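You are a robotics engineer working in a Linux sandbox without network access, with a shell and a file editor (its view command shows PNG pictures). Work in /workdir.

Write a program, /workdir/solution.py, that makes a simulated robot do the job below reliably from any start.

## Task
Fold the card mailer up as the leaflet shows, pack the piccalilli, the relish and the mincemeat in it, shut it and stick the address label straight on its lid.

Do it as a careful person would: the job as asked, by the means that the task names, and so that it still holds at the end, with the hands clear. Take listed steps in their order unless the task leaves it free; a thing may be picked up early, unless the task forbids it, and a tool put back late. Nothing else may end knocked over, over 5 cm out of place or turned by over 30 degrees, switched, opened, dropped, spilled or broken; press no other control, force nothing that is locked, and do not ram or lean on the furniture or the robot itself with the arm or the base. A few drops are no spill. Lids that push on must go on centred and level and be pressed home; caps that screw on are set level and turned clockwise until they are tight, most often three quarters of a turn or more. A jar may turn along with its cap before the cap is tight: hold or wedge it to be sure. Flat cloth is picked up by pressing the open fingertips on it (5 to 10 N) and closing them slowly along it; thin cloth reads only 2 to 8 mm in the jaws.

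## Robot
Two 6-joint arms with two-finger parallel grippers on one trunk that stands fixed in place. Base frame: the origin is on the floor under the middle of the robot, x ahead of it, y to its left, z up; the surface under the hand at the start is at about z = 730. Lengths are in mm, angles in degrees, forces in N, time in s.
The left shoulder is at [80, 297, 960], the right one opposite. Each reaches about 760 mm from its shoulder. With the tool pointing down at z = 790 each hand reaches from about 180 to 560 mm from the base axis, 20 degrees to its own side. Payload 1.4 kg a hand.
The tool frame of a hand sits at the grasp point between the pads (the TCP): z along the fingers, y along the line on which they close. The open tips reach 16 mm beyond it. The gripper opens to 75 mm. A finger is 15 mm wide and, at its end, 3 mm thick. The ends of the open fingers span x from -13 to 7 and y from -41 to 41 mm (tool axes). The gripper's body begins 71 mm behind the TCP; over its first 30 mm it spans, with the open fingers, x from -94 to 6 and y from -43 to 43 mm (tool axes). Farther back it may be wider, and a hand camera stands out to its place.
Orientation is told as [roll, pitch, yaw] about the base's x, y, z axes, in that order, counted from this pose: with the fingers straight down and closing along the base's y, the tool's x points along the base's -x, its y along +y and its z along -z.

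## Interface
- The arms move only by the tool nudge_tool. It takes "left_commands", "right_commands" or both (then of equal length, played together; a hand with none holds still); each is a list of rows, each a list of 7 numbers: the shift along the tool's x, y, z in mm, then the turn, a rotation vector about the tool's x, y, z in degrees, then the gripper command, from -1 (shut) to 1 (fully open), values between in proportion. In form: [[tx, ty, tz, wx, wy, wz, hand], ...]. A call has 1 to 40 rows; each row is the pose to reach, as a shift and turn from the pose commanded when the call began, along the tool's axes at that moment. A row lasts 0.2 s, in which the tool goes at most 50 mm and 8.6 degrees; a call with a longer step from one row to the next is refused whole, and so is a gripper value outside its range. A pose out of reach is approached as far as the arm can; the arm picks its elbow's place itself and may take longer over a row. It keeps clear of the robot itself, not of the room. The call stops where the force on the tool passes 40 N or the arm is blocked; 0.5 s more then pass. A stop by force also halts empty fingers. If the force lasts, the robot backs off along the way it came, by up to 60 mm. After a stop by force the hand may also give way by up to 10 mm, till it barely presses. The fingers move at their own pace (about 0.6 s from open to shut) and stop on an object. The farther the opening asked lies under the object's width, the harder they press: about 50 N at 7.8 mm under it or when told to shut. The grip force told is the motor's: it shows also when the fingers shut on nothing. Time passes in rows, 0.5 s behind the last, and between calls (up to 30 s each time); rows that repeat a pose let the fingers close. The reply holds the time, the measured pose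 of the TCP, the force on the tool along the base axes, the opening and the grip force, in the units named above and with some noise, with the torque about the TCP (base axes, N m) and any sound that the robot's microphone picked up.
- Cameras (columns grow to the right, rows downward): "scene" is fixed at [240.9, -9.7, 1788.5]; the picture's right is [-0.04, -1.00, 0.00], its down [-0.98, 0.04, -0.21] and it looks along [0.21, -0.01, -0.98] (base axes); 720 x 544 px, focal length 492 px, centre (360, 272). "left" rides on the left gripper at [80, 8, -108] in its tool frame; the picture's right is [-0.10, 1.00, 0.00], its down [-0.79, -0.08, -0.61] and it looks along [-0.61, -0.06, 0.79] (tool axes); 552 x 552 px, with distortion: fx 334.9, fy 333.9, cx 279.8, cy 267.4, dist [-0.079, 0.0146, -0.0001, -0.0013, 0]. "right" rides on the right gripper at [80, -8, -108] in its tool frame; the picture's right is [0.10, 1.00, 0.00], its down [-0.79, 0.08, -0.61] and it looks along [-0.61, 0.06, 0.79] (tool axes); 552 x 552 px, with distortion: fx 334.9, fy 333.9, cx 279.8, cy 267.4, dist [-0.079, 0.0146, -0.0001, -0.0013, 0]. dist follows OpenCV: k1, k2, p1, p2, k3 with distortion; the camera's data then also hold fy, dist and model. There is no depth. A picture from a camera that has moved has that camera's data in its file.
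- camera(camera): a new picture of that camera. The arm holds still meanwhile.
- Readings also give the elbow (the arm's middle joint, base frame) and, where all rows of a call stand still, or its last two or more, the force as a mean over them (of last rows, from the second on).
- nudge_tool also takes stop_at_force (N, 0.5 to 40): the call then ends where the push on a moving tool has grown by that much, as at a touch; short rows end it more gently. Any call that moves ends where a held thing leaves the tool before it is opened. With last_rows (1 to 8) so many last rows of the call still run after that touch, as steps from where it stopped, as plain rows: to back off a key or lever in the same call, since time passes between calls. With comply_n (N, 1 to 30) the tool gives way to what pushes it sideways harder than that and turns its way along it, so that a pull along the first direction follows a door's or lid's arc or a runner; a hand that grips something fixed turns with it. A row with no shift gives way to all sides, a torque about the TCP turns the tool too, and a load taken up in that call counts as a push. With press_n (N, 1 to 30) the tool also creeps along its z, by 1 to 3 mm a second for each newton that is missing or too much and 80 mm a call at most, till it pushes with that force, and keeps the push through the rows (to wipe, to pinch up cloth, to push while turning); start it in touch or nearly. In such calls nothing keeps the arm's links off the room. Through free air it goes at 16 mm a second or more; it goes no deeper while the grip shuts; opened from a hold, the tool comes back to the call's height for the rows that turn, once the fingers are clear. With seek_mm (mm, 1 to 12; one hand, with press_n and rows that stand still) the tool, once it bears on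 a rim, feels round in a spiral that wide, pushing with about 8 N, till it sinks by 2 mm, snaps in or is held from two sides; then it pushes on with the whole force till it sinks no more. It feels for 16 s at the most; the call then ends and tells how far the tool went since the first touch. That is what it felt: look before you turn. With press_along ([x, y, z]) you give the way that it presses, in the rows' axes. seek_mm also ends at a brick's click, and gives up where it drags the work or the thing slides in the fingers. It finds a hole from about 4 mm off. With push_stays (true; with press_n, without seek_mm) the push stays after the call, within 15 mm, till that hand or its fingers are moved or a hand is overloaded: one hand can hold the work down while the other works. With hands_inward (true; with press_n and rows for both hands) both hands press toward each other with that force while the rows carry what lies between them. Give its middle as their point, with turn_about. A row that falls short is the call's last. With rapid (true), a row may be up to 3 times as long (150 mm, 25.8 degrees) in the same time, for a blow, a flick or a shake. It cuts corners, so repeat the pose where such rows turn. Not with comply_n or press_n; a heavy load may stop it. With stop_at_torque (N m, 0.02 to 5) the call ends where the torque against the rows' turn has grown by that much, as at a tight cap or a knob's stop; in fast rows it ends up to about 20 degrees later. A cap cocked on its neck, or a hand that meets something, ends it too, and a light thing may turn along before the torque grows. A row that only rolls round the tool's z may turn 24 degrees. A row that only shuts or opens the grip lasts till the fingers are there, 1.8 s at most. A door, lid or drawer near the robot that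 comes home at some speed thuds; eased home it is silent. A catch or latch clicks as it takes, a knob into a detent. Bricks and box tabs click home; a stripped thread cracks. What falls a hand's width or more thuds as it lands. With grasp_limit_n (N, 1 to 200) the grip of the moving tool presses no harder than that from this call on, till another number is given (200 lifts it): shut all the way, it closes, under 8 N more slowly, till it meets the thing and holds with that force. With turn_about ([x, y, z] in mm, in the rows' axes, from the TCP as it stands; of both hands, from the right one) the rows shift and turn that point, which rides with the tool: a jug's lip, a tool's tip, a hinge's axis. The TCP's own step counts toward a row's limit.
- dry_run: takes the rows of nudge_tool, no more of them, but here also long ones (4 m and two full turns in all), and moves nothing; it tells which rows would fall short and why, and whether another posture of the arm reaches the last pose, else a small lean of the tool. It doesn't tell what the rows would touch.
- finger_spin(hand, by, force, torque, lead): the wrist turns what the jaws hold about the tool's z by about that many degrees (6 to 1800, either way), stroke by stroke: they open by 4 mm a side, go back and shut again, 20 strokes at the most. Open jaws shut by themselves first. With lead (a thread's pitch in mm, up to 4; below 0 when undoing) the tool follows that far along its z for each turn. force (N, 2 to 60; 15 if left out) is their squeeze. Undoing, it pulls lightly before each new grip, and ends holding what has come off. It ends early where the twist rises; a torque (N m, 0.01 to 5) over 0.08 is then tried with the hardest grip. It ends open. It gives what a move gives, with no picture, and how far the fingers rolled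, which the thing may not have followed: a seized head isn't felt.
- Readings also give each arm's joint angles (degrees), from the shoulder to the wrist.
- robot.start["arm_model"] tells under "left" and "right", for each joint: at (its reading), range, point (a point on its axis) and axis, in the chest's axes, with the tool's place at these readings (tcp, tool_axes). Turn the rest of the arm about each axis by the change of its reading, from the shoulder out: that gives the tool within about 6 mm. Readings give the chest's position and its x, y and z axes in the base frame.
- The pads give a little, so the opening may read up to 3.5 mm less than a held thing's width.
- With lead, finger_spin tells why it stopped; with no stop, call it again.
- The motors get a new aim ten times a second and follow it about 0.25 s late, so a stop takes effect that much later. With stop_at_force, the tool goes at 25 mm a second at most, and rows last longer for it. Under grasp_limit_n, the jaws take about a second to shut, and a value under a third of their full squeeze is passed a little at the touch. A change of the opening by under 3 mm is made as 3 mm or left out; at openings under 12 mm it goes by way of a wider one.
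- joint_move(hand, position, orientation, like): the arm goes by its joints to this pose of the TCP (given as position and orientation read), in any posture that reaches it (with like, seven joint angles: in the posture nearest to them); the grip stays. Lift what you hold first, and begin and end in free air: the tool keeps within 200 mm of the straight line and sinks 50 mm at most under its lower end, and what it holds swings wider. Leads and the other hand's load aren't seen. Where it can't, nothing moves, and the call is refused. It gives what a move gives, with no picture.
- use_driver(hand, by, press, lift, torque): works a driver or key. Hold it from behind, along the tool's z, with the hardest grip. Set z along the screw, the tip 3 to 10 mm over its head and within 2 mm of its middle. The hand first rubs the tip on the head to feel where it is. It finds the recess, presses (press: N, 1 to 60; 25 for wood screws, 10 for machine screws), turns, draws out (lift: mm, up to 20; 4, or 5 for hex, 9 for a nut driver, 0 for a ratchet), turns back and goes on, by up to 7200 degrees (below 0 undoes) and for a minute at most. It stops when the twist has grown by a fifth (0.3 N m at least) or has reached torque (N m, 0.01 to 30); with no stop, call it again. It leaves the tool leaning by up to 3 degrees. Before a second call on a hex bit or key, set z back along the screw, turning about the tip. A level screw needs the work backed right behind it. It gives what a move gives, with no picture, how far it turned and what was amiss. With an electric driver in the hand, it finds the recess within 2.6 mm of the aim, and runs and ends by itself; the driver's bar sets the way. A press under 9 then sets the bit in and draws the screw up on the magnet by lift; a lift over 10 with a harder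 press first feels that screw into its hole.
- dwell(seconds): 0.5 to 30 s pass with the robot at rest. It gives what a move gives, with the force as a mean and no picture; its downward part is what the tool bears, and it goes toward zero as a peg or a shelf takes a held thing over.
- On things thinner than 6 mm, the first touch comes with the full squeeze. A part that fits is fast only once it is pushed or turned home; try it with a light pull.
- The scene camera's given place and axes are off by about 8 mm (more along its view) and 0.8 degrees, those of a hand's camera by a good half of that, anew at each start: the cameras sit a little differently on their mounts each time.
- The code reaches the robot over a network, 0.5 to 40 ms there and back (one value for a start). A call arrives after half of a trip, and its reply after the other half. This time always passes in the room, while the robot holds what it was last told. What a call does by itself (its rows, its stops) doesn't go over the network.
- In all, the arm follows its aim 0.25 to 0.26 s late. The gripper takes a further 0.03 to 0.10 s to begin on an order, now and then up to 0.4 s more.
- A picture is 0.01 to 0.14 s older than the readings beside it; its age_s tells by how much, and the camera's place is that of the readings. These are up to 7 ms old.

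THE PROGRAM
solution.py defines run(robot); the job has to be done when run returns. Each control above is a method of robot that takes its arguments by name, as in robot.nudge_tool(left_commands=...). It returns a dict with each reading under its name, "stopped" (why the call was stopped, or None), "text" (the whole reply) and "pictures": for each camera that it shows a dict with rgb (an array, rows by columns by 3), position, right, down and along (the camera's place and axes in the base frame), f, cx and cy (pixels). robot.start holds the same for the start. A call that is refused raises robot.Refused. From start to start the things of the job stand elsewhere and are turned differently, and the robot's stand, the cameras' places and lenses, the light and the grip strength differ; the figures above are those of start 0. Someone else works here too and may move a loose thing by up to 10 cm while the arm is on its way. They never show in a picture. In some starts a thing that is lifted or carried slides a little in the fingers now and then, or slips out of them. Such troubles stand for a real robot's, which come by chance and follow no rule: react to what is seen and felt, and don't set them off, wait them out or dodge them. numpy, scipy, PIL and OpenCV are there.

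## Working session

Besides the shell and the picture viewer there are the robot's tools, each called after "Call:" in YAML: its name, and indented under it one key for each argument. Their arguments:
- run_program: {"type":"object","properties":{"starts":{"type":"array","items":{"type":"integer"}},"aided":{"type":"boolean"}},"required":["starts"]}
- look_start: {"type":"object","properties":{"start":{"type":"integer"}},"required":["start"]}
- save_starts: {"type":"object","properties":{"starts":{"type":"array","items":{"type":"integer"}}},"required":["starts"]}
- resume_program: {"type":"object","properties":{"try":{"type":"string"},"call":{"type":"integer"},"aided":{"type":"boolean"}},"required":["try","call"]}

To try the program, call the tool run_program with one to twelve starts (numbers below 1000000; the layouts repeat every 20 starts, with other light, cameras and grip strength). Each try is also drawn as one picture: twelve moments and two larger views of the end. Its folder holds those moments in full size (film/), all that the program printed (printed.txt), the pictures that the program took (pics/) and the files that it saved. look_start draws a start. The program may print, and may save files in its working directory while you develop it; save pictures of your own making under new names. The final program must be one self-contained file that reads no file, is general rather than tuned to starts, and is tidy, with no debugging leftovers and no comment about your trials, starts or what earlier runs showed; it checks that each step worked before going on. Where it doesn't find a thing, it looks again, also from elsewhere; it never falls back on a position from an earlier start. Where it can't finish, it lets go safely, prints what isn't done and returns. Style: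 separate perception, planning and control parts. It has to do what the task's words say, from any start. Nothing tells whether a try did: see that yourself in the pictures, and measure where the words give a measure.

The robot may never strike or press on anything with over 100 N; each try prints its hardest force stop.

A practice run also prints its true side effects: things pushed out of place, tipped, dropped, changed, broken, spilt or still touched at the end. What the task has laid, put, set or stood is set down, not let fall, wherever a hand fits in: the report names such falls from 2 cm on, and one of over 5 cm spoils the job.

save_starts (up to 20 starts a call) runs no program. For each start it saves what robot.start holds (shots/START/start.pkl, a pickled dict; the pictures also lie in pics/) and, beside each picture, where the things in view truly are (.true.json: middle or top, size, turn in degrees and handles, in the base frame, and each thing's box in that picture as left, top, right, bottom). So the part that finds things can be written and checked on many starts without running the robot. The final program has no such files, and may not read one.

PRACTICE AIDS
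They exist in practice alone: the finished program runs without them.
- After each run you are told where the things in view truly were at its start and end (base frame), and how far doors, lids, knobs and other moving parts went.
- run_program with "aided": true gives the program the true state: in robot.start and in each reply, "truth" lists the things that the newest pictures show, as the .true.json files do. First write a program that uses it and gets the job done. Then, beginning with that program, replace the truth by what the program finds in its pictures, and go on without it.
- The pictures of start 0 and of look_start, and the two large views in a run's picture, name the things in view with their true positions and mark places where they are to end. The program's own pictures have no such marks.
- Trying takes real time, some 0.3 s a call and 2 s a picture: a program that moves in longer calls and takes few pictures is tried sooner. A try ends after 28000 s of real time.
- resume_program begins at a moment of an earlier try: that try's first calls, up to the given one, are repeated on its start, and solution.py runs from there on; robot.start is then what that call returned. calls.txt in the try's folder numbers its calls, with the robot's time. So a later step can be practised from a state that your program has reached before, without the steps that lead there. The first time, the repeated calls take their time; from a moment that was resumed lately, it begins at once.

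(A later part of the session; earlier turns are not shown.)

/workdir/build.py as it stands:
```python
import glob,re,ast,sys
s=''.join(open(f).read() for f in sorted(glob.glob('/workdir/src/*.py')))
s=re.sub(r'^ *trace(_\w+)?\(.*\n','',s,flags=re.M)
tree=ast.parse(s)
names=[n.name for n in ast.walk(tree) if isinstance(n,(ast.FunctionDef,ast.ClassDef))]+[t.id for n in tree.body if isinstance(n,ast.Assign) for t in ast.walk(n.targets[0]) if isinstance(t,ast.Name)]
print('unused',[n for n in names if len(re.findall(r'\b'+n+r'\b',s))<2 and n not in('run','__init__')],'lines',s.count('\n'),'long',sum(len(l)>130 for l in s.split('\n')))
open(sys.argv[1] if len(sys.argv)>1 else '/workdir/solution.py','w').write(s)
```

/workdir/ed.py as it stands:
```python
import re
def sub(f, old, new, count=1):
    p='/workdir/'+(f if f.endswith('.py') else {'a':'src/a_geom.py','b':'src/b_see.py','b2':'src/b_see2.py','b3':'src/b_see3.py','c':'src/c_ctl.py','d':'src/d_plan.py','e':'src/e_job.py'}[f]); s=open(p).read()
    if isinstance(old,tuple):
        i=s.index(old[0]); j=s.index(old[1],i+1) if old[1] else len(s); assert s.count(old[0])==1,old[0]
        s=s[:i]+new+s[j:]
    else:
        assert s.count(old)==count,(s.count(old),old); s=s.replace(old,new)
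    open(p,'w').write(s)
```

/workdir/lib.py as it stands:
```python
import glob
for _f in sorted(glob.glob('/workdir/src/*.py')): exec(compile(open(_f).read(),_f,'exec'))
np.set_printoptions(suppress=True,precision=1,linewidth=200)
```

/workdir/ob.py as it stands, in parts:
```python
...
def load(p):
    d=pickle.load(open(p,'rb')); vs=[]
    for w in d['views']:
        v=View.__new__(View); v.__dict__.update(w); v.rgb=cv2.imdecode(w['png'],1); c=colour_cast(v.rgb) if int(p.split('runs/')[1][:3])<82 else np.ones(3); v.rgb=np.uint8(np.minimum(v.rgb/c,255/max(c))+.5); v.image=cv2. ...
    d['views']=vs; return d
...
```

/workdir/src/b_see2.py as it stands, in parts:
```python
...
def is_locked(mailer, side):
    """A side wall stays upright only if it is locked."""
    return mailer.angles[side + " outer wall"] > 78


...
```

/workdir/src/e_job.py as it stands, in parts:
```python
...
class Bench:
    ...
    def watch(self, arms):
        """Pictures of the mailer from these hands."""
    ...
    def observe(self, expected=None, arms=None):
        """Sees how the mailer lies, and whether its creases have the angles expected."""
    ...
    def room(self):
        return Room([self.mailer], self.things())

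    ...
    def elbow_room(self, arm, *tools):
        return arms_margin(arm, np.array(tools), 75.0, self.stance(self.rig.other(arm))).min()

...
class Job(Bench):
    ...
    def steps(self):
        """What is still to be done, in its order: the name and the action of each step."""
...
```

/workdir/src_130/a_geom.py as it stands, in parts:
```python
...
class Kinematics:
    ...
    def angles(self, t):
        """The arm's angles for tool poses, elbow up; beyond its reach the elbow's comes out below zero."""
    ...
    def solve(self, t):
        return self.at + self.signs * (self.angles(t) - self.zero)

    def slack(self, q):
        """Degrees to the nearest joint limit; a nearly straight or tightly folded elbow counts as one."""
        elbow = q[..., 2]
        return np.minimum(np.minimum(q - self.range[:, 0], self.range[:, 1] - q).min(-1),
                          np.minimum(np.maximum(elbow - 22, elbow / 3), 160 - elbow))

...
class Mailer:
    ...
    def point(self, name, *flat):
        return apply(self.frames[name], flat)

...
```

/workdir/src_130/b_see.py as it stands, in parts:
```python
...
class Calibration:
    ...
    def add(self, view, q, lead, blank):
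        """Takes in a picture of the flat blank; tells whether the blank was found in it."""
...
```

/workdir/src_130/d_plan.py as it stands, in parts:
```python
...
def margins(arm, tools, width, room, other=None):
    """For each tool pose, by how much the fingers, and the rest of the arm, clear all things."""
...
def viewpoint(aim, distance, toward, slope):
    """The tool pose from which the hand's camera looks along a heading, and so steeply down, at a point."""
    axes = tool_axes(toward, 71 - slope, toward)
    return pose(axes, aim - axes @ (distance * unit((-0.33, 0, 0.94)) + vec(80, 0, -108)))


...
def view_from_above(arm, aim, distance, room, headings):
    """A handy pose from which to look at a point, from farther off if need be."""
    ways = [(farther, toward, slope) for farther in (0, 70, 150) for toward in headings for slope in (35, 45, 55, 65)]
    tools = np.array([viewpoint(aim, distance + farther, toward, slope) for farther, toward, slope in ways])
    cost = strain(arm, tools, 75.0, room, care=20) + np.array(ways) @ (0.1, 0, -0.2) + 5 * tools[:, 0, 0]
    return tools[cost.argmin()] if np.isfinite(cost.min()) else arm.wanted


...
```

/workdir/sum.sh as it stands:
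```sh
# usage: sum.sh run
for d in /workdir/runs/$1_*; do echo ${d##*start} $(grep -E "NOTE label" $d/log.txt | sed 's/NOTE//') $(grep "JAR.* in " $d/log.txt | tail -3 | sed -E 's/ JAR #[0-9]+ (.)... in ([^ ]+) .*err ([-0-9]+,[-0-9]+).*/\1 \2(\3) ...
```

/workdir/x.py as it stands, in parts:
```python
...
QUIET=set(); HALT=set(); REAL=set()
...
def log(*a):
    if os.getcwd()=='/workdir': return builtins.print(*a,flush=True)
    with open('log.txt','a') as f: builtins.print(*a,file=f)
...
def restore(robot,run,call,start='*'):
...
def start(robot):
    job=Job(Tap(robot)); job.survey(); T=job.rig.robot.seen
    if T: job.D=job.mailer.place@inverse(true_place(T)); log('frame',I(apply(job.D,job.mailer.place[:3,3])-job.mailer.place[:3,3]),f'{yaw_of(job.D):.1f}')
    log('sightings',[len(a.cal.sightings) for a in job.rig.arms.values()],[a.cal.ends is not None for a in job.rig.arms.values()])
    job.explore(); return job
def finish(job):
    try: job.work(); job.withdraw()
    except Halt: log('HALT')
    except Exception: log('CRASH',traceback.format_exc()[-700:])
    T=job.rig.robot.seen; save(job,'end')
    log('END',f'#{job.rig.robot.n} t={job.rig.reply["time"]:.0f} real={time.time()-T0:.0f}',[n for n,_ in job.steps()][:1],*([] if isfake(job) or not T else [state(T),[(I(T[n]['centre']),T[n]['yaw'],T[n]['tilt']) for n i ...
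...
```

View /workdir/v/m.png

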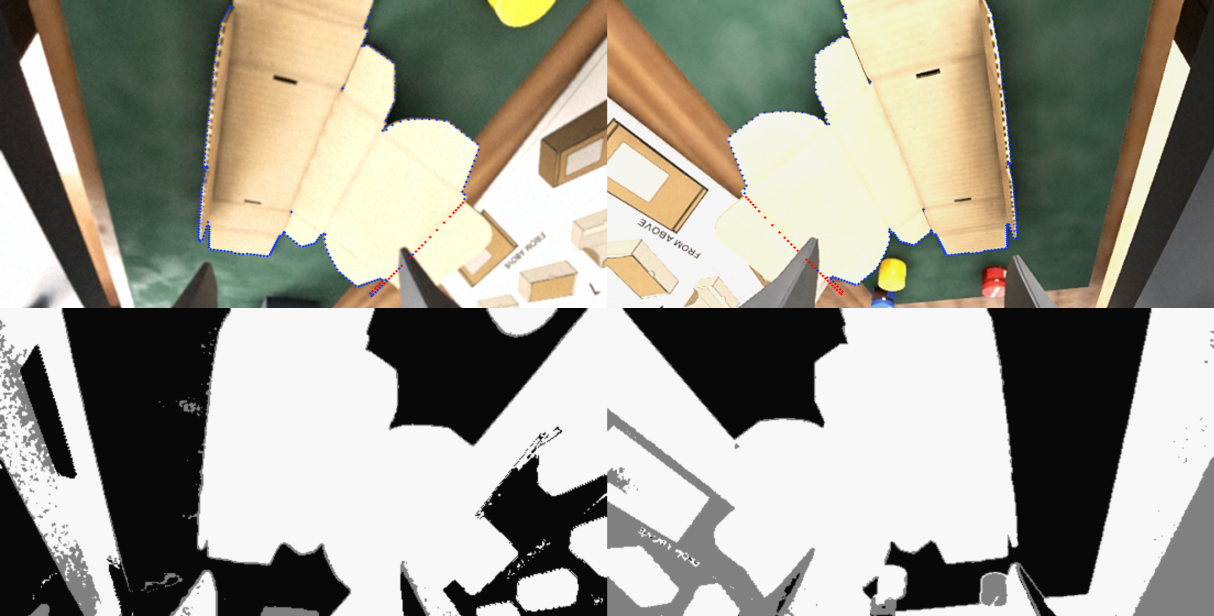

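```bash
cd /workdir && cat > t.py <<'E'
from ed import sub
sub('d',('def watch_pose(','def view_from_above('),'''VANTAGES = ((360, 68, 46), (340, 54, 52), (340, 80, 40))


def watch_pose(arm, mailer, vantage=0):
    """The pose from which a hand looks at the mailer from its own side: at one of a few distances, headings and slopes."""
    x, z = (60, 10) if mailer.angles["back wall"] < 25 else (0, 25) if mailer.angles["lid"] > 80 else (30, 55)
    y = 0 if is_locked(mailer, arm.hand) else 35 * arm.side
    distance, toward, slope = VANTAGES[vantage % len(VANTAGES)]
    return viewpoint(mailer.point("base", x, y, z), distance, -toward * arm.side, slope)


''')
sub('e','def watch(self, arms):','def watch(self, arms, vantage=0):')
sub('e','goals = {arm: watch_pose(arm, self.mailer) for arm in arms}','goals = {arm: watch_pose(arm, self.mailer, vantage) for arm in arms}')
sub('e','def observe(self, expected=None, arms=None):','def observe(self, expected=None, arms=None, vantage=0):')
sub('e','''        for _ in range(3):
            views = self.watch(arms or (self.left, self.right))
''','''        for further in range(len(VANTAGES)):
            views = self.watch(arms or (self.left, self.right), vantage + further)
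''')
sub('e','''            name, action = ("look again", self.observe) if unsure else self.steps()[0]
''','''            name, action = ("look again", self.look_again) if unsure else self.steps()[0]
''')
sub('e','''    def retreat(self):
''','''    def look_again(self):
        """Looks at the mailer after a step has failed, from elsewhere with each further failure."""
        self.observe(vantage=self.tries[self.last_step] - 1)

    def retreat(self):
''')
E
python t.py; cat > t2.py <<'E'
from x import *
QUIET.add('plan')
S={}
for st in ('420','431','434','437'):
    lg=open(glob.glob(f'runs/128*{st}')[0]+'/log.txt').read()
    for name,c in re.findall(r'STEP (.*) #(\d+) ',lg)[::3]:
        job=restore(None,128,int(c),st)
        for v in (0,1,2):
            try:
                job.watch((job.left,job.right),v)
                S.setdefault(v,[]).append([*[a.cal.slack(a.kin.solve(a.wanted)) for a in (job.left,job.right)],job.elbow_room(job.left,job.left.wanted),*[margins(a,a.wanted[None],75.,job.room()).min() for a in (job.left,job.right)]])
            except Trouble as e: print(st,name,v,e)
for v in S: print(v,np.min(S[v],0).round(),np.median(S[v],0).round())
E
time OMP_NUM_THREADS=1 python t2.py | tail -20
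```

```text
0 [23. 20. 84. 87. 78.] [ 27.  29.  84. 115. 114.]
1 [22. 20. 13. 77. 57.] [ 26.  28.  56. 107.  87.]
2 [25. 20. 84. 71. 60.] [31. 33. 84. 91. 91.]
real	0m15.463s
user	0m15.057s
sys	0m0.191s
```

```bash
cd /workdir && cat > solution.py <<'E'
import sys; sys.path.insert(0,'/workdir')
from x import *
import itertools
def run(robot):
    real,turns=Job.observe,itertools.count(int(robot.start['left_position'][0]))
    def observe(job,expected=None,arms=None,vantage=0):
        v=next(turns)%3; log(' VANTAGE',v); return real(job,expected,arms,v)
    Job.observe=observe
    HALT.add(('*',5)); finish(start(robot))
E
```

```text
(no output)
```

Call:
run_program:
  starts: [449,459,435,364]
  aided: true

```text
start 449: the program ran to its end; ended at 1211 s after 549 calls; force stops 0; side effects: none; picture: runs/133_start449/film.png
truly, at the start (base frame, mm): card mailer middle [339.0, -49.0, 740.0], turned -90.0 degrees; piccalilli middle [281.0, 294.0, 758.0], turned -174.0 degrees; card mailer inside top [343.0, -49.0, 742.0], turned -90.0 degrees; relish middle [242.0, 190.0, 758.0], turned -71.0 degrees; mincemeat middle [562.0, 323.0, 758.0], turned -87.0 degrees; address label middle [456.0, -383.0, 814.0], turned -90.0 degrees; card mailer front wall middle [261.0, -49.0, 740.0], turned to 0.0 degrees (shut 90.0, open 0.0); card mailer left inner wall middle [338.0, 128.0, 740.0], turned to -0.0 degrees (shut 90.0, open 0.0); card mailer right front ear middle [262.0, -159.0, 740.0], turned to -0.0 degrees (shut 90.0, open 0.0); card mailer left front ear middle [262.0, 61.0, 740.0], turned to -0.0 degrees (shut 90.0, open 0.0); card mailer left wall top middle [338.0, 99.0, 740.0], turned to -0.0 degrees (shut 90.0, open 0.0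); card mailer right outer wall middle [339.0, -166.0, 740.0], turned to 0.0 degrees (shut 90.0, open 0.0); card mailer left outer wall middle [338.0, 69.0, 740.0], turned to 0.0 degrees (shut 90.0, open 0.0); parcel project board middle [406.0, -48.0, 734.0], turned -90.0 degrees; card mailer back wall middle [417.0, -48.0, 740.0], turned to -0.0 degrees (shut 90.0, open 0.0); card mailer right wall top middle [339.0, -196.0, 740.0], turned to -0.0 degrees (shut 90.0, open 0.0)
truly, at the end (base frame, mm): card mailer middle [379.0, -1.0, 740.0], turned -91.0 degrees; piccalilli middle [497.0, 209.0, 758.0], turned -135.0 degrees; relish middle [360.0, 319.0, 758.0], turned 25.0 degrees; mincemeat middle [454.0, 317.0, 758.0], turned 113.0 degrees; address label middle [456.0, -383.0, 814.0], turned -90.0 degrees; card mailer left lid wing middle [453.0, 96.0, 840.0], turned to -0.2 degrees (shut 90.0, open 0.0); card mailer left wall top middle [380.0, 86.0, 793.0], turned to 91.0 degrees (shut 90.0, open 0.0); card mailer left inner wall middle [380.0, 83.0, 768.0], turned to 88.2 degrees (shut 90.0, open 0.0); card mailer lid middle [452.0, -2.0, 839.0], turned to -23.6 degrees (shut 90.0, open 0.0); label feeder middle [508.0, -383.0, 776.0], turned -90.0 degrees; card mailer tuck flap middle [482.0, -3.0, 905.0], turned to -1.4 degrees (shut 90.0, open 0.0); card mailer front wall middle [327.0, -1.0, 767.0], turned to 89.3 degrees (shut 90.0, open 0.0); parcel project board middle [406.0, -49.0, 734.0], turned -90.0 degrees; mailer leaflet middle [796.0, 84.0, 863.0], turned -98.0 degrees; card mailer right wall top middle [378.0, -89.0, 794.0], turned to 82.9 degrees (shut 90.0, open 0.0); card mailer right lid wing middle [451.0, -101.0, 840.0], turned to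 -1.0 degrees (shut 90.0, open 0.0)
truly, parts that move: card mailer front wall turns from 90 (shut) to 0 (open) degrees: 0 at the start, 0 to 136.7 on the way, 89.3 at the end; card mailer left inner wall turns from 90 (shut) to 0 (open) degrees: -0 at the start, -0 to 107.9 on the way, 88.2 at the end; card mailer right front ear turns from 90 (shut) to 0 (open) degrees: -0 at the start, -4.3 to 155.9 on the way, 89.4 at the end; card mailer left front ear turns from 90 (shut) to 0 (open) degrees: -0 at the start, -4.3 to 159.9 on the way, 89.4 at the end; card mailer left wall top turns from 90 (shut) to 0 (open) degrees: -0 at the start, -0.3 to 99 on the way, 91 at the end; card mailer right outer wall turns from 90 (shut) to 0 (open) degrees: 0 at the start, 0 to 90.5 on the way, 89.5 at the end; card mailer left outer wall turns from 90 (shut) to 0 (open) degrees: 0 at the start, -1 to 90.5 on the way, 89.5 at the end; card mailer back wall turns from 90 (shut) to 0 (open) degrees: -0 at the start, -0 to 150.4 on the way, 89.3 at the end

start 459: the program ran to its end; ended at 1619 s after 729 calls; force stops 0; side effects: none; picture: runs/133_start459/film.png
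truly, at the start (base frame, mm): card mailer middle [349.0, -146.0, 740.0], turned -91.0 degrees; piccalilli middle [315.0, 107.0, 758.0], turned -44.0 degrees; card mailer inside top [353.0, -146.0, 742.0], turned -91.0 degrees; relish middle [324.0, 216.0, 758.0], turned 76.0 degrees; mincemeat middle [626.0, 152.0, 756.0], turned 11.0 degrees; address label middle [461.0, -482.0, 814.0], turned -91.0 degrees; card mailer left inner wall middle [351.0, 30.0, 740.0], turned to -0.0 degrees (shut 90.0, open 0.0); card mailer left front ear middle [273.0, -35.0, 740.0], turned to -0.0 degrees (shut 90.0, open 0.0); card mailer left wall top middle [350.0, 1.0, 740.0], turned to -0.0 degrees (shut 90.0, open 0.0); card mailer left outer wall middle [350.0, -29.0, 740.0], turned to 0.0 degrees (shut 90.0, open 0.0); card mailer left back ear middle [427.0, -37.0, 740.0], turned to 0.0 degrees (shut 90.0, open 0.0); card mailer front wall middle [271.0, -145.0, 740.0], turned to 0.0 degrees (shut 90.0, open 0.0); card mailer right front ear middle [271.0, -255.0, 740.0], turned to -0.0 degrees (shut 90.0, open 0.0); card mailer right outer wall middle [347.0, -264.0, 740.0], turned to 0.0 degrees (shut 90.0, open 0.0); card mailer back wall middle [427.0, -147.0, 740.0], turned to -0.0 degrees (shut 90.0, open 0.0); parcel project board middle [416.0, -147.0, 734.0], turned -91.0 degrees
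truly, at the end (base frame, mm): address label middle [379.0, 21.0, 793.0], turned -90.0 degrees; label feeder middle [514.0, -484.0, 776.0], turned -89.0 degrees; card mailer left wall top middle [383.0, 128.0, 793.0], turned to 91.5 degrees (shut 90.0, open 0.0); card mailer left outer wall middle [383.0, 132.0, 767.0], turned to 89.5 degrees (shut 90.0, open 0.0); card mailer left lid wing middle [383.0, 119.0, 772.0], turned to 94.4 degrees (shut 90.0, open 0.0); parcel project board middle [416.0, -147.0, 734.0], turned -91.0 degrees
truly, parts that move: card mailer left inner wall turns from 90 (shut) to 0 (open) degrees: -0 at the start, -0 to 108.1 on the way, 87.7 at the end; card mailer left front ear turns from 90 (shut) to 0 (open) degrees: -0 at the start, -4.5 to 161.4 on the way, 89.4 at the end; card mailer left wall top turns from 90 (shut) to 0 (open) degrees: -0 at the start, -0.3 to 99 on the way, 91.5 at the end; card mailer left outer wall turns from 90 (shut) to 0 (open) degrees: 0 at the start, -6.3 to 90.5 on the way, 89.5 at the end; card mailer left back ear turns from 90 (shut) to 0 (open) degrees: 0 at the start, -32 to 158.2 on the way, 89.4 at the end; card mailer front wall turns from 90 (shut) to 0 (open) degrees: 0 at the start, 0 to 136.8 on the way, 89.3 at the end; card mailer right front ear turns from 90 (shut) to 0 (open) degrees: -0 at the start, -4.5 to 160.9 on the way, 89.4 at the end; card mailer right outer wall turns from 90 (shut) to 0 (open) degrees: 0 at the start, 0 to 90.5 on the way, 89.5 at the end
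Could not pack the relish: the relish is not in the hand.

start 435: the program ran to its end; ended at 1479 s after 668 calls; force stops 0; side effects: none; picture: runs/133_start435/film.png
truly, at the start (base frame, mm): card mailer middle [401.0, 23.0, 740.0], turned -91.0 degrees; piccalilli middle [306.0, 264.0, 758.0], turned 97.0 degrees; card mailer inside top [405.0, 22.0, 742.0], turned -91.0 degrees; relish middle [339.0, 346.0, 758.0], turned 78.0 degrees; mincemeat middle [582.0, 310.0, 758.0], turned -76.0 degrees; address label middle [513.0, -314.0, 814.0], turned -91.0 degrees; card mailer right front ear middle [323.0, -86.0, 740.0], turned to -0.0 degrees (shut 90.0, open 0.0); card mailer left inner wall middle [404.0, 199.0, 740.0], turned to -0.0 degrees (shut 90.0, open 0.0); card mailer front wall middle [323.0, 24.0, 740.0], turned to 0.0 degrees (shut 90.0, open 0.0); card mailer left front ear middle [326.0, 133.0, 740.0], turned to -0.0 degrees (shut 90.0, open 0.0); card mailer left wall top middle [403.0, 170.0, 740.0], turned to -0.0 degrees (shut 90.0, open 0.0); card mailer left outer wall middle [403.0, 140.0, 740.0], turned to 0.0 degrees (shut 90.0, open 0.0); card mailer right outer wall middle [400.0, -95.0, 740.0], turned to 0.0 degrees (shut 90.0, open 0.0); card mailer right wall top middle [399.0, -125.0, 740.0], turned to -0.0 degrees (shut 90.0, open 0.0); card mailer right inner wall middle [399.0, -154.0, 740.0], turned to -0.0 degrees (shut 90.0, open 0.0); card mailer left back ear middle [479.0, 131.0, 740.0], turned to 0.0 degrees (shut 90.0, open 0.0)
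truly, at the end (base frame, mm): address label middle [378.0, 25.0, 793.0], turned -90.0 degrees; label feeder middle [567.0, -315.0, 776.0], turned -90.0 degrees; card mailer left wall top middle [385.0, 131.0, 794.0], turned to 90.0 degrees (shut 90.0, open 0.0); card mailer left outer wall middle [385.0, 135.0, 767.0], turned to 89.5 degrees (shut 90.0, open 0.0); card mailer left inner wall middle [385.0, 128.0, 768.0], turned to 89.2 degrees (shut 90.0, open 0.0); card mailer left lid wing middle [385.0, 122.0, 772.0], turned to 92.4 degrees (shut 90.0, open 0.0)
truly, parts that move: card mailer right front ear turns from 90 (shut) to 0 (open) degrees: -0 at the start, -2.9 to 161.1 on the way, 89.4 at the end; card mailer left inner wall turns from 90 (shut) to 0 (open) degrees: -0 at the start, -0 to 108.4 on the way, 89.2 at the end; card mailer front wall turns from 90 (shut) to 0 (open) degrees: 0 at the start, 0 to 135.9 on the way, 89.3 at the end; card mailer left front ear turns from 90 (shut) to 0 (open) degrees: -0 at the start, -2.9 to 170.3 on the way, 89.4 at the end; card mailer left wall top turns from 90 (shut) to 0 (open) degrees: -0 at the start, -0.3 to 99.3 on the way, 90 at the end; card mailer left outer wall turns from 90 (shut) to 0 (open) degrees: 0 at the start, -2.2 to 90.5 on the way, 89.5 at the end; card mailer right outer wall turns from 90 (shut) to 0 (open) degrees: 0 at the start, 0 to 90.5 on the way, 89.5 at the end; card mailer right wall top turns from 90 (shut) to 0 (open) degrees: -0 at the start, -0 to 99.2 on the way, 88.4 at the end

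start 364: the program ran to its end; ended at 1596 s after 698 calls; force stops 1, the hardest at 40 N; side effects: none; picture: runs/133_start364/film.png
truly, at the start (base frame, mm): card mailer middle [308.0, -75.0, 740.0], turned -90.0 degrees; piccalilli middle [305.0, 192.0, 758.0], turned 137.0 degrees; card mailer inside top [312.0, -75.0, 742.0], turned -90.0 degrees; relish middle [237.0, 204.0, 758.0], turned -174.0 degrees; mincemeat middle [543.0, 289.0, 758.0], turned -180.0 degrees; address label middle [424.0, -410.0, 814.0], turned -90.0 degrees; card mailer left inner wall middle [309.0, 101.0, 740.0], turned to -0.0 degrees (shut 90.0, open 0.0); card mailer right back ear middle [385.0, -185.0, 740.0], turned to 0.0 degrees (shut 90.0, open 0.0); card mailer left wall top middle [309.0, 72.0, 740.0], turned to -0.0 degrees (shut 90.0, open 0.0); card mailer right outer wall middle [308.0, -193.0, 740.0], turned to 0.0 degrees (shut 90.0, open 0.0); card mailer right wall top middle [308.0, -223.0, 740.0], turned to -0.0 degrees (shut 90.0, open 0.0); card mailer left outer wall middle [308.0, 42.0, 740.0], turned to 0.0 degrees (shut 90.0, open 0.0); card mailer back wall middle [386.0, -75.0, 740.0], turned to -0.0 degrees (shut 90.0, open 0.0); card mailer right inner wall middle [308.0, -252.0, 740.0], turned to -0.0 degrees (shut 90.0, open 0.0); parcel project board middle [375.0, -75.0, 734.0], turned -90.0 degrees; card mailer right lid wing middle [463.0, -174.0, 740.0], turned to 0.0 degrees (shut 90.0, open 0.0)
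truly, at the end (base frame, mm): address label middle [379.0, 22.0, 793.0], turned -92.0 degrees; label feeder middle [476.0, -411.0, 776.0], turned -89.0 degrees; card mailer left wall top middle [386.0, 127.0, 793.0], turned to 90.7 degrees (shut 90.0, open 0.0); card mailer left outer wall middle [386.0, 131.0, 767.0], turned to 89.5 degrees (shut 90.0, open 0.0); card mailer left lid wing middle [387.0, 118.0, 772.0], turned to 93.6 degrees (shut 90.0, open 0.0)
truly, parts that move: card mailer left inner wall turns from 90 (shut) to 0 (open) degrees: -0 at the start, -0 to 108.7 on the way, 88.6 at the end; card mailer right back ear turns from 90 (shut) to 0 (open) degrees: 0 at the start, -33.2 to 161.1 on the way, 89.4 at the end; card mailer left wall top turns from 90 (shut) to 0 (open) degrees: -0 at the start, -0.3 to 99.4 on the way, 90.7 at the end; card mailer right outer wall turns from 90 (shut) to 0 (open) degrees: 0 at the start, 0 to 90.5 on the way, 89.5 at the end; card mailer right wall top turns from 90 (shut) to 0 (open) degrees: -0 at the start, -0 to 97.6 on the way, 83.4 at the end; card mailer left outer wall turns from 90 (shut) to 0 (open) degrees: 0 at the start, -0.9 to 90.5 on the way, 89.5 at the end; card mailer back wall turns from 90 (shut) to 0 (open) degrees: -0 at the start, -0.1 to 150.2 on the way, 91.2 at the end; card mailer right inner wall turns from 90 (shut) to 0 (open) degrees: -0 at the start, -0 to 108.3 on the way, 95.7 at the end
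```

```bash
cd /workdir && python build.py && sh sum.sh 133; for d in runs/133*; do echo $d; grep -E "VANTAGE| SEE|NOTE (agreement|skew)|PRINT|CRASH" $d/log.txt | sed -E 's/ SEE.*\| err/ /; s/ VANTAGE /;v/' | tr -d '\n' | tr -s ' '; echo; done
```

```text
unused [] lines 3050 long 0
364 label [ -5.5 -12.8 55.6 0. -0. 0.3] m -2,40(-1,-1) r -7,-46(-1,0) p 17,-2(-1,1) llw=94 rlw=94 2 fold the left ears; 2 fold the right ears; [] 0 0 0 3
435 label [ -5.5 -18.6 53. -0. -0.1 1.6] m 0,44(1,2) r -2,-43(0,0) p 14,-3(-1,0) llw=92 rlw=94 2 fold the left ears; 2 fold the right ears; [] 0 0 0 3
449 m -1,36(1,-3) p 20,-10(5,6) m 3,37(2,-1) 2 fold the left ears; 2 fold the right ears; 5 pack the piccalilli; ['pack the piccalilli'] 0 0 0 0
459 label [ -1.4 -20.3 53.1 0. -0.9 0.9] m -1,36(-1,-4) r -2,-49(0,-4) p 18,-7(-1,-4) llw=94 rlw=95 2 fold the left ears; 2 fold the right ears; 2 pack the relish; [] 0 0 0 3
runs/133_start364
;v0 -1,0,0 ;v1 0,1,0 ;v2 0,0,0 ;v0 0,0,1 ;v1 -1,1,0 ;v2 -1,0,0 ;v0 0,0,0 ;v1 0,1,0 ;v2 -1,1,0 ;v0 0,0,0 ;v1 -1,1,0 ;v2 -1,1,0 ;v0 -1,0,0 rwt~90 rin~90;v1 -1,1,0 rwt~90 rin~90;v2 0,0,0 rwt~90 rin~90;v0 -3,0,0 rwt~90 rin~90;v1 1,2,0 rwt~90 rin~90;v2 -1,1,0 rwt~90 rin~90;v0 -3,-1,0 rwt~90 rin~90;v1 -2,0,0 rwt~90;v2 0,2,0 rwt~90 rin~90;v0 -1,0,0 rwt~90;v1 -2,0,0 rwt~90;v2 -1,1,0 tf~91 rwt~90 rin~90 NOTE skew [ -3.8 -19.9 56.9 -10. -3.7 0.3];v0 -1,0,0 tf~83 rlw~67 rwt~90 rin~90
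runs/133_start435
;v0 -1,0,0 ;v1 0,0,1 ;v2 0,0,1 ;v0 -1,1,0 bw~37;v1 0,0,0 ;v2 0,1,0 ;v0 -1,0,1 ;v1 -1,1,0 ;v2 -1,0,0 lfe~93;v0 -1,0,0 ;v1 0,0,0 ;v2 -1,1,0 ;v0 -2,1,0 ;v1 1,0,0 ;v2 0,2,0 ;v0 -2,0,0 ;v1 -1,3,0 ;v2 0,0,0 ;v0 0,0,0 ;v1 0,0,0 ;v2 -1,-1,0 ;v0 -1,0,0 rlw~89;v1 0,-1,0 lid~96 rlw~26 NOTE skew [ -3.9 -16.4 60.4 -10.9 -3.5 2.3];v2 0,-1,0 lid~87 tf~83 rlw~25
runs/133_start449
;v2 0,0,0 ;v0 0,-1,0 ;v1 1,0,0 ;v2 0,-1,0 ;v0 1,-1,0 ;v1 1,-1,0 ;v2 0,0,0 ;v0 1,-1,0 rbe~87;v1 0,-1,0 tf~-4;v2 1,-1,0 ;v0 0,0,-1 ;v1 0,-1,0 rwt~90 rin~90;v2 0,0,0 rwt~90 rin~90;v0 -1,0,0 lbe~90 rwt~90 rin~90;v1 1,0,0 rwt~90 rin~90;v2 0,-1,0 rwt~90 rin~90;v0 -1,-1,0 rwt~90 rin~90
runs/133_start459
;v1 0,0,0 ;v2 1,0,1 ;v0 1,1,0 ;v1 0,1,0 ;v2 -1,-1,1 ;v0 -1,0,-1 ;v1 0,0,0 ;v2 0,1,0 rbe~87;v0 0,0,0 ;v1 0,1,0 lbe~87;v2 1,0,0 ;v0 -1,1,0 rwt~90 rin~90;v1 0,0,0 rwt~90 rin~90;v2 0,0,1 lfe~90 rwt~90 rin~90;v0 0,-1,1 rwt~90 rin~90PRINT Could not pack the relish: the relish is not in the hand.;v1 0,1,0 rwt~90 rin~90;v2 0,1,0 rwt~90 rin~90;v0 0,-1,0 rwt~90 rin~90;v1 2,0,0 rwt~90 rin~90;v2 -1,1,0 llw~90 rwt~90 rin~90;v0 0,1,0 rin~90;v1 1,-1,0 rlw~90 rwt~90 rin~90;v2 0,0,0 rwt~90 rin~90;v0 0,1,0 lid~85 tf~101 rwt~90 rin~90 NOTE skew [ 2.5 -21.1 56.6 -11.3 -2.5 3.5] NOTE skew [ -2.2 -22.5 55.4 -8.7 -3.6 0.4];v1 -1,1,0 lid~99 tf~78 llw~23 rwt~90 rin~90
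```

```bash
cd /workdir && sed -n '/STEP pack the picc/,$p' runs/133_start449/log.txt | cut -c1-170 | head -90; grep -B4 -A3 -E "call .*(force|Force|stop)" runs/133_start364/log.txt | cut -c1-260 | head -40; sed -n '/# -* the jars/,/# -* shutting/p' src/e_job.py | head -5; grep -n "# ------" src/e_job.py
```

```text
STEP pack the piccalilli #397 t=928 real=1230 cpu=76
 JAR #399 picc 279,293,739  fit 0 err 1,0,0 
   plan l 6 |-90/30/-90 0/30/0
 JAR #404 picc 278,291,739  fit 2 err 1,-1,0 
  gripped t=952 l -95,295,23 m 1,1,-1 F 0,0,0 w41 M378,0,740 t0 lid=-23
  set t=973 l 16,-2,27 m -1,2,0 F 0,1,-1 w41 rbe=89 rin=96 rwt=83
 JAR #424 picc in 17,-1  fit 1 err 1,-1,0 
 VANTAGE 1
 SEE #429 M378,0,740 y-90 t0 bw=89 fw=89 lid=-23 rbe=89 rfe=89 rin=96 row=90 rwt=83 tf=-2 | err 1,0,0 rwt~90 rin~90
STEP pack the relish #429 t=994 real=1299 cpu=79
 JAR #431 reli 370,316,739  fit 0 err 1,-1,0 
   plan l 0 |0/5/0 -90/5/-90
 JAR #434 reli 371,317,739  fit 0 err 2,0,0 
  gripped t=1016 l -8,317,23 m -1,0,-1 F 0,0,1 w41 
  set t=1036 l -5,-43,26 m -3,3,0 F 0,-1,-2 w41 rfe=89
 JAR #454 reli in -6,-46  fit 0 err 0,-2,0 
 JAR #454 picc in 16,-3  fit 2 err 1,-2,0 
 VANTAGE 2
 SEE #458 M378,0,740 y-90 t0 lin=88 low=90 lwt=91 lid=-23 rin=96 row=90 rwt=83 tf=-2 | err 0,-1,0 rwt~90 rin~90
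STEP pack the mincemeat #458 t=1050 real=1359 cpu=83
 JAR #460 minc 559,322,739  fit 0 err 0,-1,0 
   plan l 2 |40/5/40 -90/5/-90
 JAR #464 minc 560,322,739  fit 0 err 2,-1,0 
  gripped t=1067 l 180,324,17 m -4,0,-7 F -1,0,1 w41 
  set t=1089 l 0,41,19 m 2,-1,-1 F 1,0,-6 w41 
 JAR #484 minc in -1,36  fit 3 err 1,-3,0 
 JAR #484 reli 367,-59,742  fit 1 err -1,-6,0 
 JAR #484 picc 391,-22,742  fit 2 err 1,-4,0 
 VANTAGE 0
 SEE #488 M378,0,740 y-90 t0 fw=89 low=90 lwt=91 lid=-23 rfe=89 rin=96 row=90 rwt=83 tf=-2 | err -1,-1,0 rwt~90 rin~90
STEP pack the piccalilli #488 t=1098 real=1414 cpu=86
 JAR #491 picc 394,-18,742  fit 1 err 4,-1,0 
 JAR #495 picc 392,-18,744  fit 2 err 1,-1,2 
   plan l 142 |50/40/50 -40/40/-40
   plan l 74 |50/40/50 0/40/0
 JAR #500 picc in 20,-10  fit 4 err 5,6,0 
  gripped t=1132 l 20,-13,29 m 3,3,0 F 1,0,-2 w41 M381,-1,740 y-88 lid=-22
  set t=1143 l 123,211,25 m -6,1,2 F 4,0,-7 w41 
   call 512 nudge_tool left hand out of reach, approached as far as the arm can: row 1 (row 1: the arm can't take that pose from this posture; short by 0.0 mm and 3.0 deg
 JAR #515 picc 497,208,739  fit 0 err 3,-1,0 
STEP pack the piccalilli #515 t=1147 real=1469 cpu=88
 JAR #517 picc 494,208,739  fit 0 err 0,-1,0 
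   plan l 40 |0/35/0 -40/35/-40
   plan l 110 |-100/25/-100 30/25/30
 JAR #521 reli 370,-58,743  fit 1 err -1,-2,1 
  gripped t=1169 l -12,-57,25 m -6,-1,-2 F 0,0,-2 w41 M380,-3,740 y-90
  set t=1177 l -15,320,23 m -11,1,1 F 3,1,-9 w41 M379,-3,740
 JAR #534 reli 358,318,739  fit 0 err 1,0,0 
STEP pack the piccalilli #534 t=1180 real=1509 cpu=89
 JAR #536 picc 495,208,739  fit 0 err 1,-1,0 
   plan l 40 |0/35/0 -40/35/-40
   plan l 13 |30/25/30 0/25/0
 JAR #538 minc in 3,37  fit 2 err 2,-1,0 
  gripped t=1197 l 3,38,27 m 4,2,0 F 0,0,-1 w41 M379,-1,740 y-91 lid=-24
  set t=1207 l 78,318,25 m -10,-2,1 F 2,0,-6 w41 
 JAR #549 minc 454,315,739  fit 0 err 3,-2,0 
STEP pack the piccalilli #549 t=1211 real=1544 cpu=90
HALT
END #549 t=1211 real=1544 ['pack the piccalilli'] M379,-1,740 y-91 t0 bw=89 fw=89 lbe=89 lfe=89 lin=88 low=90 lwt=91 lid=-24 rbe=89 rfe=89 rin=96 row=90 rwt=83 [('497,209
   roll t=982 l -23,101,23 m -1,1,0 F 0,-2,-3 w72 lin=13 lwt=37
   roll t=983 l -23,96,12 m -1,2,-2 F 0,-1,-3 w62 lin=12 lwt=80
   roll t=984 l -23,92,10 m -1,-1,0 F 0,0,-4 w53 M371,-58,740 lin=14 lwt=99
   roll t=985 l -22,91,8 m 0,-2,1 F 0,0,-4 w40 lfe=90 lin=39
   call 406 nudge_tool stopped in row 4 (left hand): the held thing left the tool; the commanded pose is now the measured one
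   roll t=991 l -21,89,8 m 0,-3,3 F 0,0,-4 w25 M371,-59,740 lbe=89 lfe=89 lin=60 lwt=98 rwt=83
  squeeze t=993 l -20,84,9 m 3,0,3 F -1,-1,-1 w8 M372,-58,741 y-91 fw=89 lbe=90 lfe=90 lin=109 lwt=72
  rub t=1001 l -25,88,1 m -3,3,-5 F 0,0,-2 w11 M371,-55,741 y-90 bw=89 fw=88 lin=102 lwt=78 rbe=89 rfe=89 rin=98 rwt=82
--
   s t=1444 r -37,-23,87 m 0,0,0 F 3,0,-3 w36 tf=114
   s t=1446 r -25,-23,87 m 15,0,10 F 1,1,-4 w44 lid=36 tf=115
   s t=1447 r -27,-22,83 m 15,1,16 F 1,2,-6 w44 lid=40
   s t=1448 r -28,-21,79 m 17,0,21 F 4,6,-14 w44 lid=44 tf=114
   call 635 nudge_tool stopped in row 6 (right hand): the force on the tool passed its limit at 40 N (the readings are from after the stop); the commanded pose is now the measured one
   call 636 joint_move stopped (right hand): the held thing left the tool; the commanded pose is now the measured one
   down t=1454 r -14,-20,71 m -5,0,-6 F -3,-1,-4 w34 M383,40,740 fw=89 lid=79 rlw=93 tf=106
   down t=1456 r -14,-21,64 m -3,-1,-7 F -3,-3,-1 w34 M382,40,740 fw=87 lid=85 tf=94
   down t=1457 r -9,-27,56 m 4,-7,-8 F -2,-1,-3 w37 y-93 fw=88 lid=91 tf=88
    # ------------------------------------------------------------------ the jars

    def places(self):
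        """Where the blank lies, and will lie while it is folded."""
        shapes = (self.mailer.bent(angles) for angles in ({}, {"back wall": 45}, {"front wall": 90, "back wall": 90}))
18:    # ------------------------------------------------------------------ looking
163:    # ------------------------------------------------------------------ moving and holding
272:    # ------------------------------------------------------------------ moving the mailer
355:    # ------------------------------------------------------------------ folding the tray
570:    # ------------------------------------------------------------------ the jars
708:    # ------------------------------------------------------------------ shutting
793:    # ------------------------------------------------------------------ the label
871:    # ------------------------------------------------------------------ the order of the steps
```

```bash
cd /workdir && sed -n '572,692p' src/e_job.py
```

```text
    def places(self):
        """Where the blank lies, and will lie while it is folded."""
        shapes = (self.mailer.bent(angles) for angles in ({}, {"back wall": 45}, {"front wall": 90, "back wall": 90}))
        return [self.mailer.place] + [work_place(self.board, shape) for shape in shapes]

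    def jar_moves(self, arm, name, goal):
        jar = self.jars.pop(name)
        room = self.room()
        self.jars[name] = jar
        pick, place, cost = jar_transfer(arm, jar, goal, room)
        trace_plan(arm, cost, [pick, place])
        return pick, place, cost

    def take_jar(self, arm, name, pick):
        """Grips a jar and lifts it a little; returns by how much it sits off the grasp point, in the tool's axes."""
        rig, planned = self.rig, self.jars[name]
        arm.tip = 0 * Z
        self.go(arm, drawn_back(pick, 65), 64)
        rig.settle(arm, 2)
        standing, view = planned[2, 2] > 0.7 and planned[2, 3] < CARD_Z + 20, rig.look(arm)
        lost = standing and self.see_jar([view], name, worst=25) == np.inf
        moved = apply(self.jars.get(name, planned), JAR_GRIP) - apply(planned, JAR_GRIP)
        sight = unit(planned[:3, 3] - view.pose[:3, 3])
        off = (moved - sight * (moved @ sight)) * (1, 1, 0)
        if lost or np.linalg.norm(moved) > 22 or np.linalg.norm(off) > 14:
            raise Trouble(f"the {name} is no longer where it was")
        pick = shifted(pick, off)
        if not rig.creep(arm, [drawn_back(pick, 40), drawn_back(pick, 18), pick]):
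            raise Trouble(f"the hand does not get down to the {name}")
        rig.settle(arm, 3.5)
        rig.grip(arm, 0, grasp_limit_n=30)
        trace(self, arm, "gripped")
        off = -arm.miss @ pick[:3, :3] * (1, 0, 1)
        self.carried, self.mailer = (arm, pick, {name: self.jars.pop(name, planned)}), self.mailer.without(name)
        rig.move(arm, shifted(pick, (BOARD_Z + 18 - min(planned[2, 3], BOARD_Z)) * Z), step=8)
        self.check_held(arm, name)
        if arm.width < 39.3 and name not in self.upset:
            self.upset.add(name)
            raise Trouble(f"the {name} is gripped by its ends")
        return off

    def check_held(self, arm, name):
        if arm.width < 30:
            self.carried, self.jars[name] = None, pose(None, (*self.rig.last_stop(arm)[:2], BOARD_Z))
            self.upset.add(name)
            raise Trouble(f"the {name} is not in the hand")

    def set_jar_down(self, arm, place):
        self.rig.drive(arm, [place], [-3 * Z], 6, rest=3)
        trace(self, arm, "set")
        self.rig.grip(arm, 52, grasp_limit_n=200)
        self.carried = None
        self.back_off(arm, [shifted(place, 40 * Z), drawn_back(shifted(place, 40 * Z), 30)])

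    def put_back(self, arm, pick, jar):
        try:
            self.go(arm, shifted(pick, 16 * Z), 42, 33)
        except Trouble:
            self.rig.move(arm, shifted(arm.wanted, 40 * Z), shifted(pick, 70 * Z), shifted(pick, 16 * Z))
        self.jars.update(jar)
        self.set_jar_down(arm, pick)

    def move_aside(self, name):
        self.locate(name)
        self.stand_elsewhere(name)

    def stand_elsewhere(self, name):
        arm = self.nearer_arm(self.jars[name][:3, 3])
        goal = free_spot(arm, self.jars[name], self.board, self.places(), self.things())
        pick, place, cost = self.jar_moves(arm, name, goal)
        if not np.isfinite(cost):
            raise Trouble(f"the {name} is out of reach")
        place = place @ pose(None, -self.take_jar(arm, name, pick))
        self.go(arm, shifted(place, 16 * Z), 42, 33)
        self.check_held(arm, name)
        self.set_jar_down(arm, place)
        self.jars[name] = goal
        self.handy.add(name)
        self.idle.add(arm)
        self.see_jar([self.rig.look(arm)], name)

    def look_in(self, name):
        """Looks again at a jar that counts as packed; returns whether it is."""
        self.jars[name] = self.jar_pose(name)
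        self.locate(name)
        return name not in self.jars

    def unpack(self, name):
        """Takes a jar out of the tray where it leaves no room for another."""
        self.jars[name], self.mailer = self.jar_pose(name), self.mailer.without(name)
        self.stand_elsewhere(name)

    def pack(self, name):
        if not all(self.look_in(each) for each in self.upset & set(self.mailer.contents)):
            return
        self.locate(name)
        if name not in self.jars:
            return
        rig, arm, mailer = self.rig, self.nearer_arm(self.jars[name][:3, 3]), self.mailer
        slot = jar_slot(name, mailer.contents)
        goal = mailer.place @ pose(None, slot - arm.side * JAR_SHORTFALL * Y)
        pick, place, cost = self.jar_moves(arm, name, goal)
        gaps = {other: np.linalg.norm(spot - slot[:2]) for other, spot in jars_in(mailer, self.jars).items() if other != name}
        awkward = cost > 60 and not (gaps and name in self.handy and name not in jars_in(mailer, self.jars))
        if awkward or self.jars[name][2, 2] < 0.7 or over_edge(self.board, self.jars[name][:3, 3]):
            return self.stand_elsewhere(name)
        if cost > 60 or min(gaps.values(), default=np.inf) < 2 * JAR_RADIUS:
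            self.handy.discard(name)
            return self.unpack(min(gaps, key=lambda other: (other in mailer.contents, gaps[other])))
        self.make_room(arm, place, shifted(place, OVER_WALL))
        place = place @ pose(None, -self.take_jar(arm, name, pick))
        ahead = shifted(place, OVER_WALL + mailer.direction("base", X) * (CLEAR_OF_WINGS - slot[0]))
        way = [shifted(ahead, mailer.direction("base", Y) * (arm.side * 140 - slot[1])), ahead, shifted(place, OVER_WALL)]
        if abs(apply(inverse(mailer.place), arm.at)[1]) > 200:
            self.go(arm, shifted(way[0], 24 * Z - OVER_WALL), 42, 33)
            self.check_held(arm, name)
            rig.move(arm, *way)
        else:
            self.go(arm, way[-1], 42, 33)
        rig.settle(arm)
        self.check_held(arm, name)
```

```bash
cd /workdir && cat > t.py <<'E'
from ob import *
ims=[]
for n in (454,464,484,491,500,521):
    v=load(f'runs/133_start449/jar{n:04d}.pkl')['views'][-1]; im=v.rgb[0:420,70:490,::-1].copy(); cv2.putText(im,str(n),(5,20),0,.7,(0,255,255),2); ims.append(im)
cv2.imwrite('v/m.png',np.vstack([np.hstack(ims[:3]),np.hstack(ims[3:])]))
E
python t.py; for d in runs/128* runs/133* runs/123*; do sed -n '/STEP pack the relish/,/STEP fold the left wing/p' $d/log.txt | grep -E "gripped|set t|JAR.* in " | sed -E 's/ t=[0-9]+ l//; s/ F .*//; s/ JAR #[0-9]+ //; s/ +fit [0-9]+//; s/gripped [^ ]+/G/; s/ in//; s/ err /~/' | tr '\n' ' ' | tr -s ' '; echo; done; sed -n '/def creep/,/^$/p;/def settle/,/^$/p' src/c_ctl.py
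```

```text
 G m -1,-2,-2 set -3,-45,26 m -1,1,1 reli -4,-47~-1,-1,0 picc 18,0~0,0,0 G m 2,-1,1 set 142,334,32 m -6,-3,6 G m 0,1,-2 set -1,40,33 m 1,1,8 minc -2,38~-1,-4,0 reli -5,-46~-1,-1,0 picc 17,-4~0,1,0 
 G m -1,0,0 set -3,-45,28 m -1,1,1 reli -3,-45~-1,-1,0 picc 18,-1~0,0,0 G m -3,0,-3 set -1,44,25 m 1,2,1 minc -2,37~0,-5,0 reli -1,-46~1,-2,0 picc 22,-2~2,-1,0 
 G m 0,-1,-2 set -2,-42,26 m 0,4,1 reli -3,-44~0,-2,0 picc 16,-3~0,-2,0 G m 1,0,2 set 255,327,27 m -8,2,3 reli -2,-42~2,-2,0 picc 18,-2~3,-2,0 G m 2,-1,2 set -4,38,30 m -2,1,1 minc -5,35~0,-6,0 reli -4,-45~0,-4,0 picc 16,-3~1,-2,0 
 G m 0,0,-2 set 113,269,28 m -3,2,6 G m 0,0,-4 set 0,-42,23 m 2,4,0 reli -3,-45~-2,-1,0 picc 15,-1~-2,0,0 G m -2,1,-7 G m 5,-1,1 set 133,271,26 m -7,2,0 G m 0,0,-3 set 1,46,25 m 3,7,1 minc 1,44~0,-3,0 reli -1,-46~0,-2,0 picc 14,-4~1,-2,0 
 G m 0,0,-2 set -3,-47,26 m -1,0,0 reli -3,-46~0,0,0 picc 17,-1~0,0,0 G m 1,-1,5 G m -1,-1,-2 G m -1,0,-7 set 0,41,20 m 2,1,0 minc 0,39~0,2,0 reli -6,-48~-1,0,0 picc 15,-8~-1,0,0 
 G m 1,-1,-1 set -4,-46,27 m -2,1,1 reli -3,-45~1,0,0 picc 21,-1~1,-1,0 G m 2,0,1 set -2,38,34 m 0,0,7 minc -3,41~1,1,0 reli -4,-45~0,-2,0 picc 21,-7~1,0,0 
 G m 2,0,0 set -2,-48,29 m 0,1,2 reli -2,-47~0,-1,0 picc 18,0~1,-1,0 G m 0,0,1 set 138,336,32 m -7,-2,7 G m 5,1,4 set -2,36,42 m 0,2,11 minc -3,42~-1,-4,0 reli -2,-48~1,-3,0 picc 21,-11~1,-1,0 
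 G m 0,1,-1 set -3,-45,26 m -1,1,0 reli -3,-45~0,-1,0 picc 18,1~0,0,0 G m 5,-1,2 set 1,38,28 m 3,3,-1 minc -4,39~-1,-4,0 reli -4,-45~-1,-1,0 picc 17,-4~-1,0,0 
 G m 0,-1,0 set -3,-45,27 m -1,2,0 reli -3,-45~-1,-1,0 picc 21,0~0,0,0 G m 1,1,-1 set -1,40,31 m 1,1,5 minc -2,40~-1,-1,0 reli -7,-46~-1,0,0 picc 17,-2~-1,1,0 
 G m 2,-1,-2 set -3,-46,25 m -1,2,0 reli -3,-45~0,-1,0 picc 16,-2~1,0,0 G m -1,2,0 set 0,43,28 m 2,5,1 minc 0,44~1,2,0 reli -2,-43~0,0,0 picc 14,-3~-1,0,0 
 G m -1,0,-1 set -5,-43,26 m -3,3,0 reli -6,-46~0,-2,0 picc 16,-3~1,-2,0 G m -4,0,-7 set 0,41,19 m 2,-1,-1 minc -1,36~1,-3,0 picc 20,-10~5,6,0 G m 3,3,0 set 123,211,25 m -6,1,2 G m -6,-1,-2 set -15,320,23 m -11,1,1 minc 3,37~2,-1,0 G m 4,2,0 set 78,318,25 m -10,-2,1 
 G m -2,0,-2 G m 1,1,0 set -4,-47,32 m -2,0,5 reli -5,-45~-2,0,0 picc 17,-2~-2,0,0 G m -1,-1,-2 set -1,41,32 m 1,0,7 minc -1,36~-1,-4,0 reli -2,-49~0,-4,0 picc 18,-7~-1,-4,0 
 G m 2,0,1 set -6,-51,28 m -4,-2,0 reli -6,-49~-1,-2,0 picc 17,-4~-1,-2,0 G m 0,-1,0 set -6,40,27 m -4,0,0 minc -6,35~0,-4,0 reli -7,-51~0,-4,0 picc 17,-5~0,-4,0 

 G m -2,0,-4 set -3,-42,23 m -1,2,0 reli -3,-46~0,-1,0 picc 19,1~0,0,0 G m 0,0,0 set 143,326,30 m -8,-1,6 G m 1,1,1 set 0,42,32 m 2,4,4 minc -3,42~-1,-4,0 reli -3,-46~0,-1,0 picc 18,-6~-3,-1,0 
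    def settle(self, arm, within=0.8):
        """Brings a free hand closer to the pose wanted."""
        for _ in range(3):
            if np.linalg.norm(arm.pose[:3, 3] - arm.wanted[:3, 3]) < within:
                break
            arm.correct()
            self.play({arm: [arm.wanted]})
        arm.trim = arm.trim * 0.5

    def creep(self, arm, tools):
        """Goes through poses that lie in a line, making up at each what the hand lacked at the one before; ends where
        something keeps the hand from sinking."""
        for tool in tools:
            self.move(arm, tool, step=10, rest=1)
            if arm.miss[2] > 9:
                arm.insist()
                self.move(arm, tool)
                if arm.miss[2] > 9:
                    return False
            arm.insist()
        return True
```

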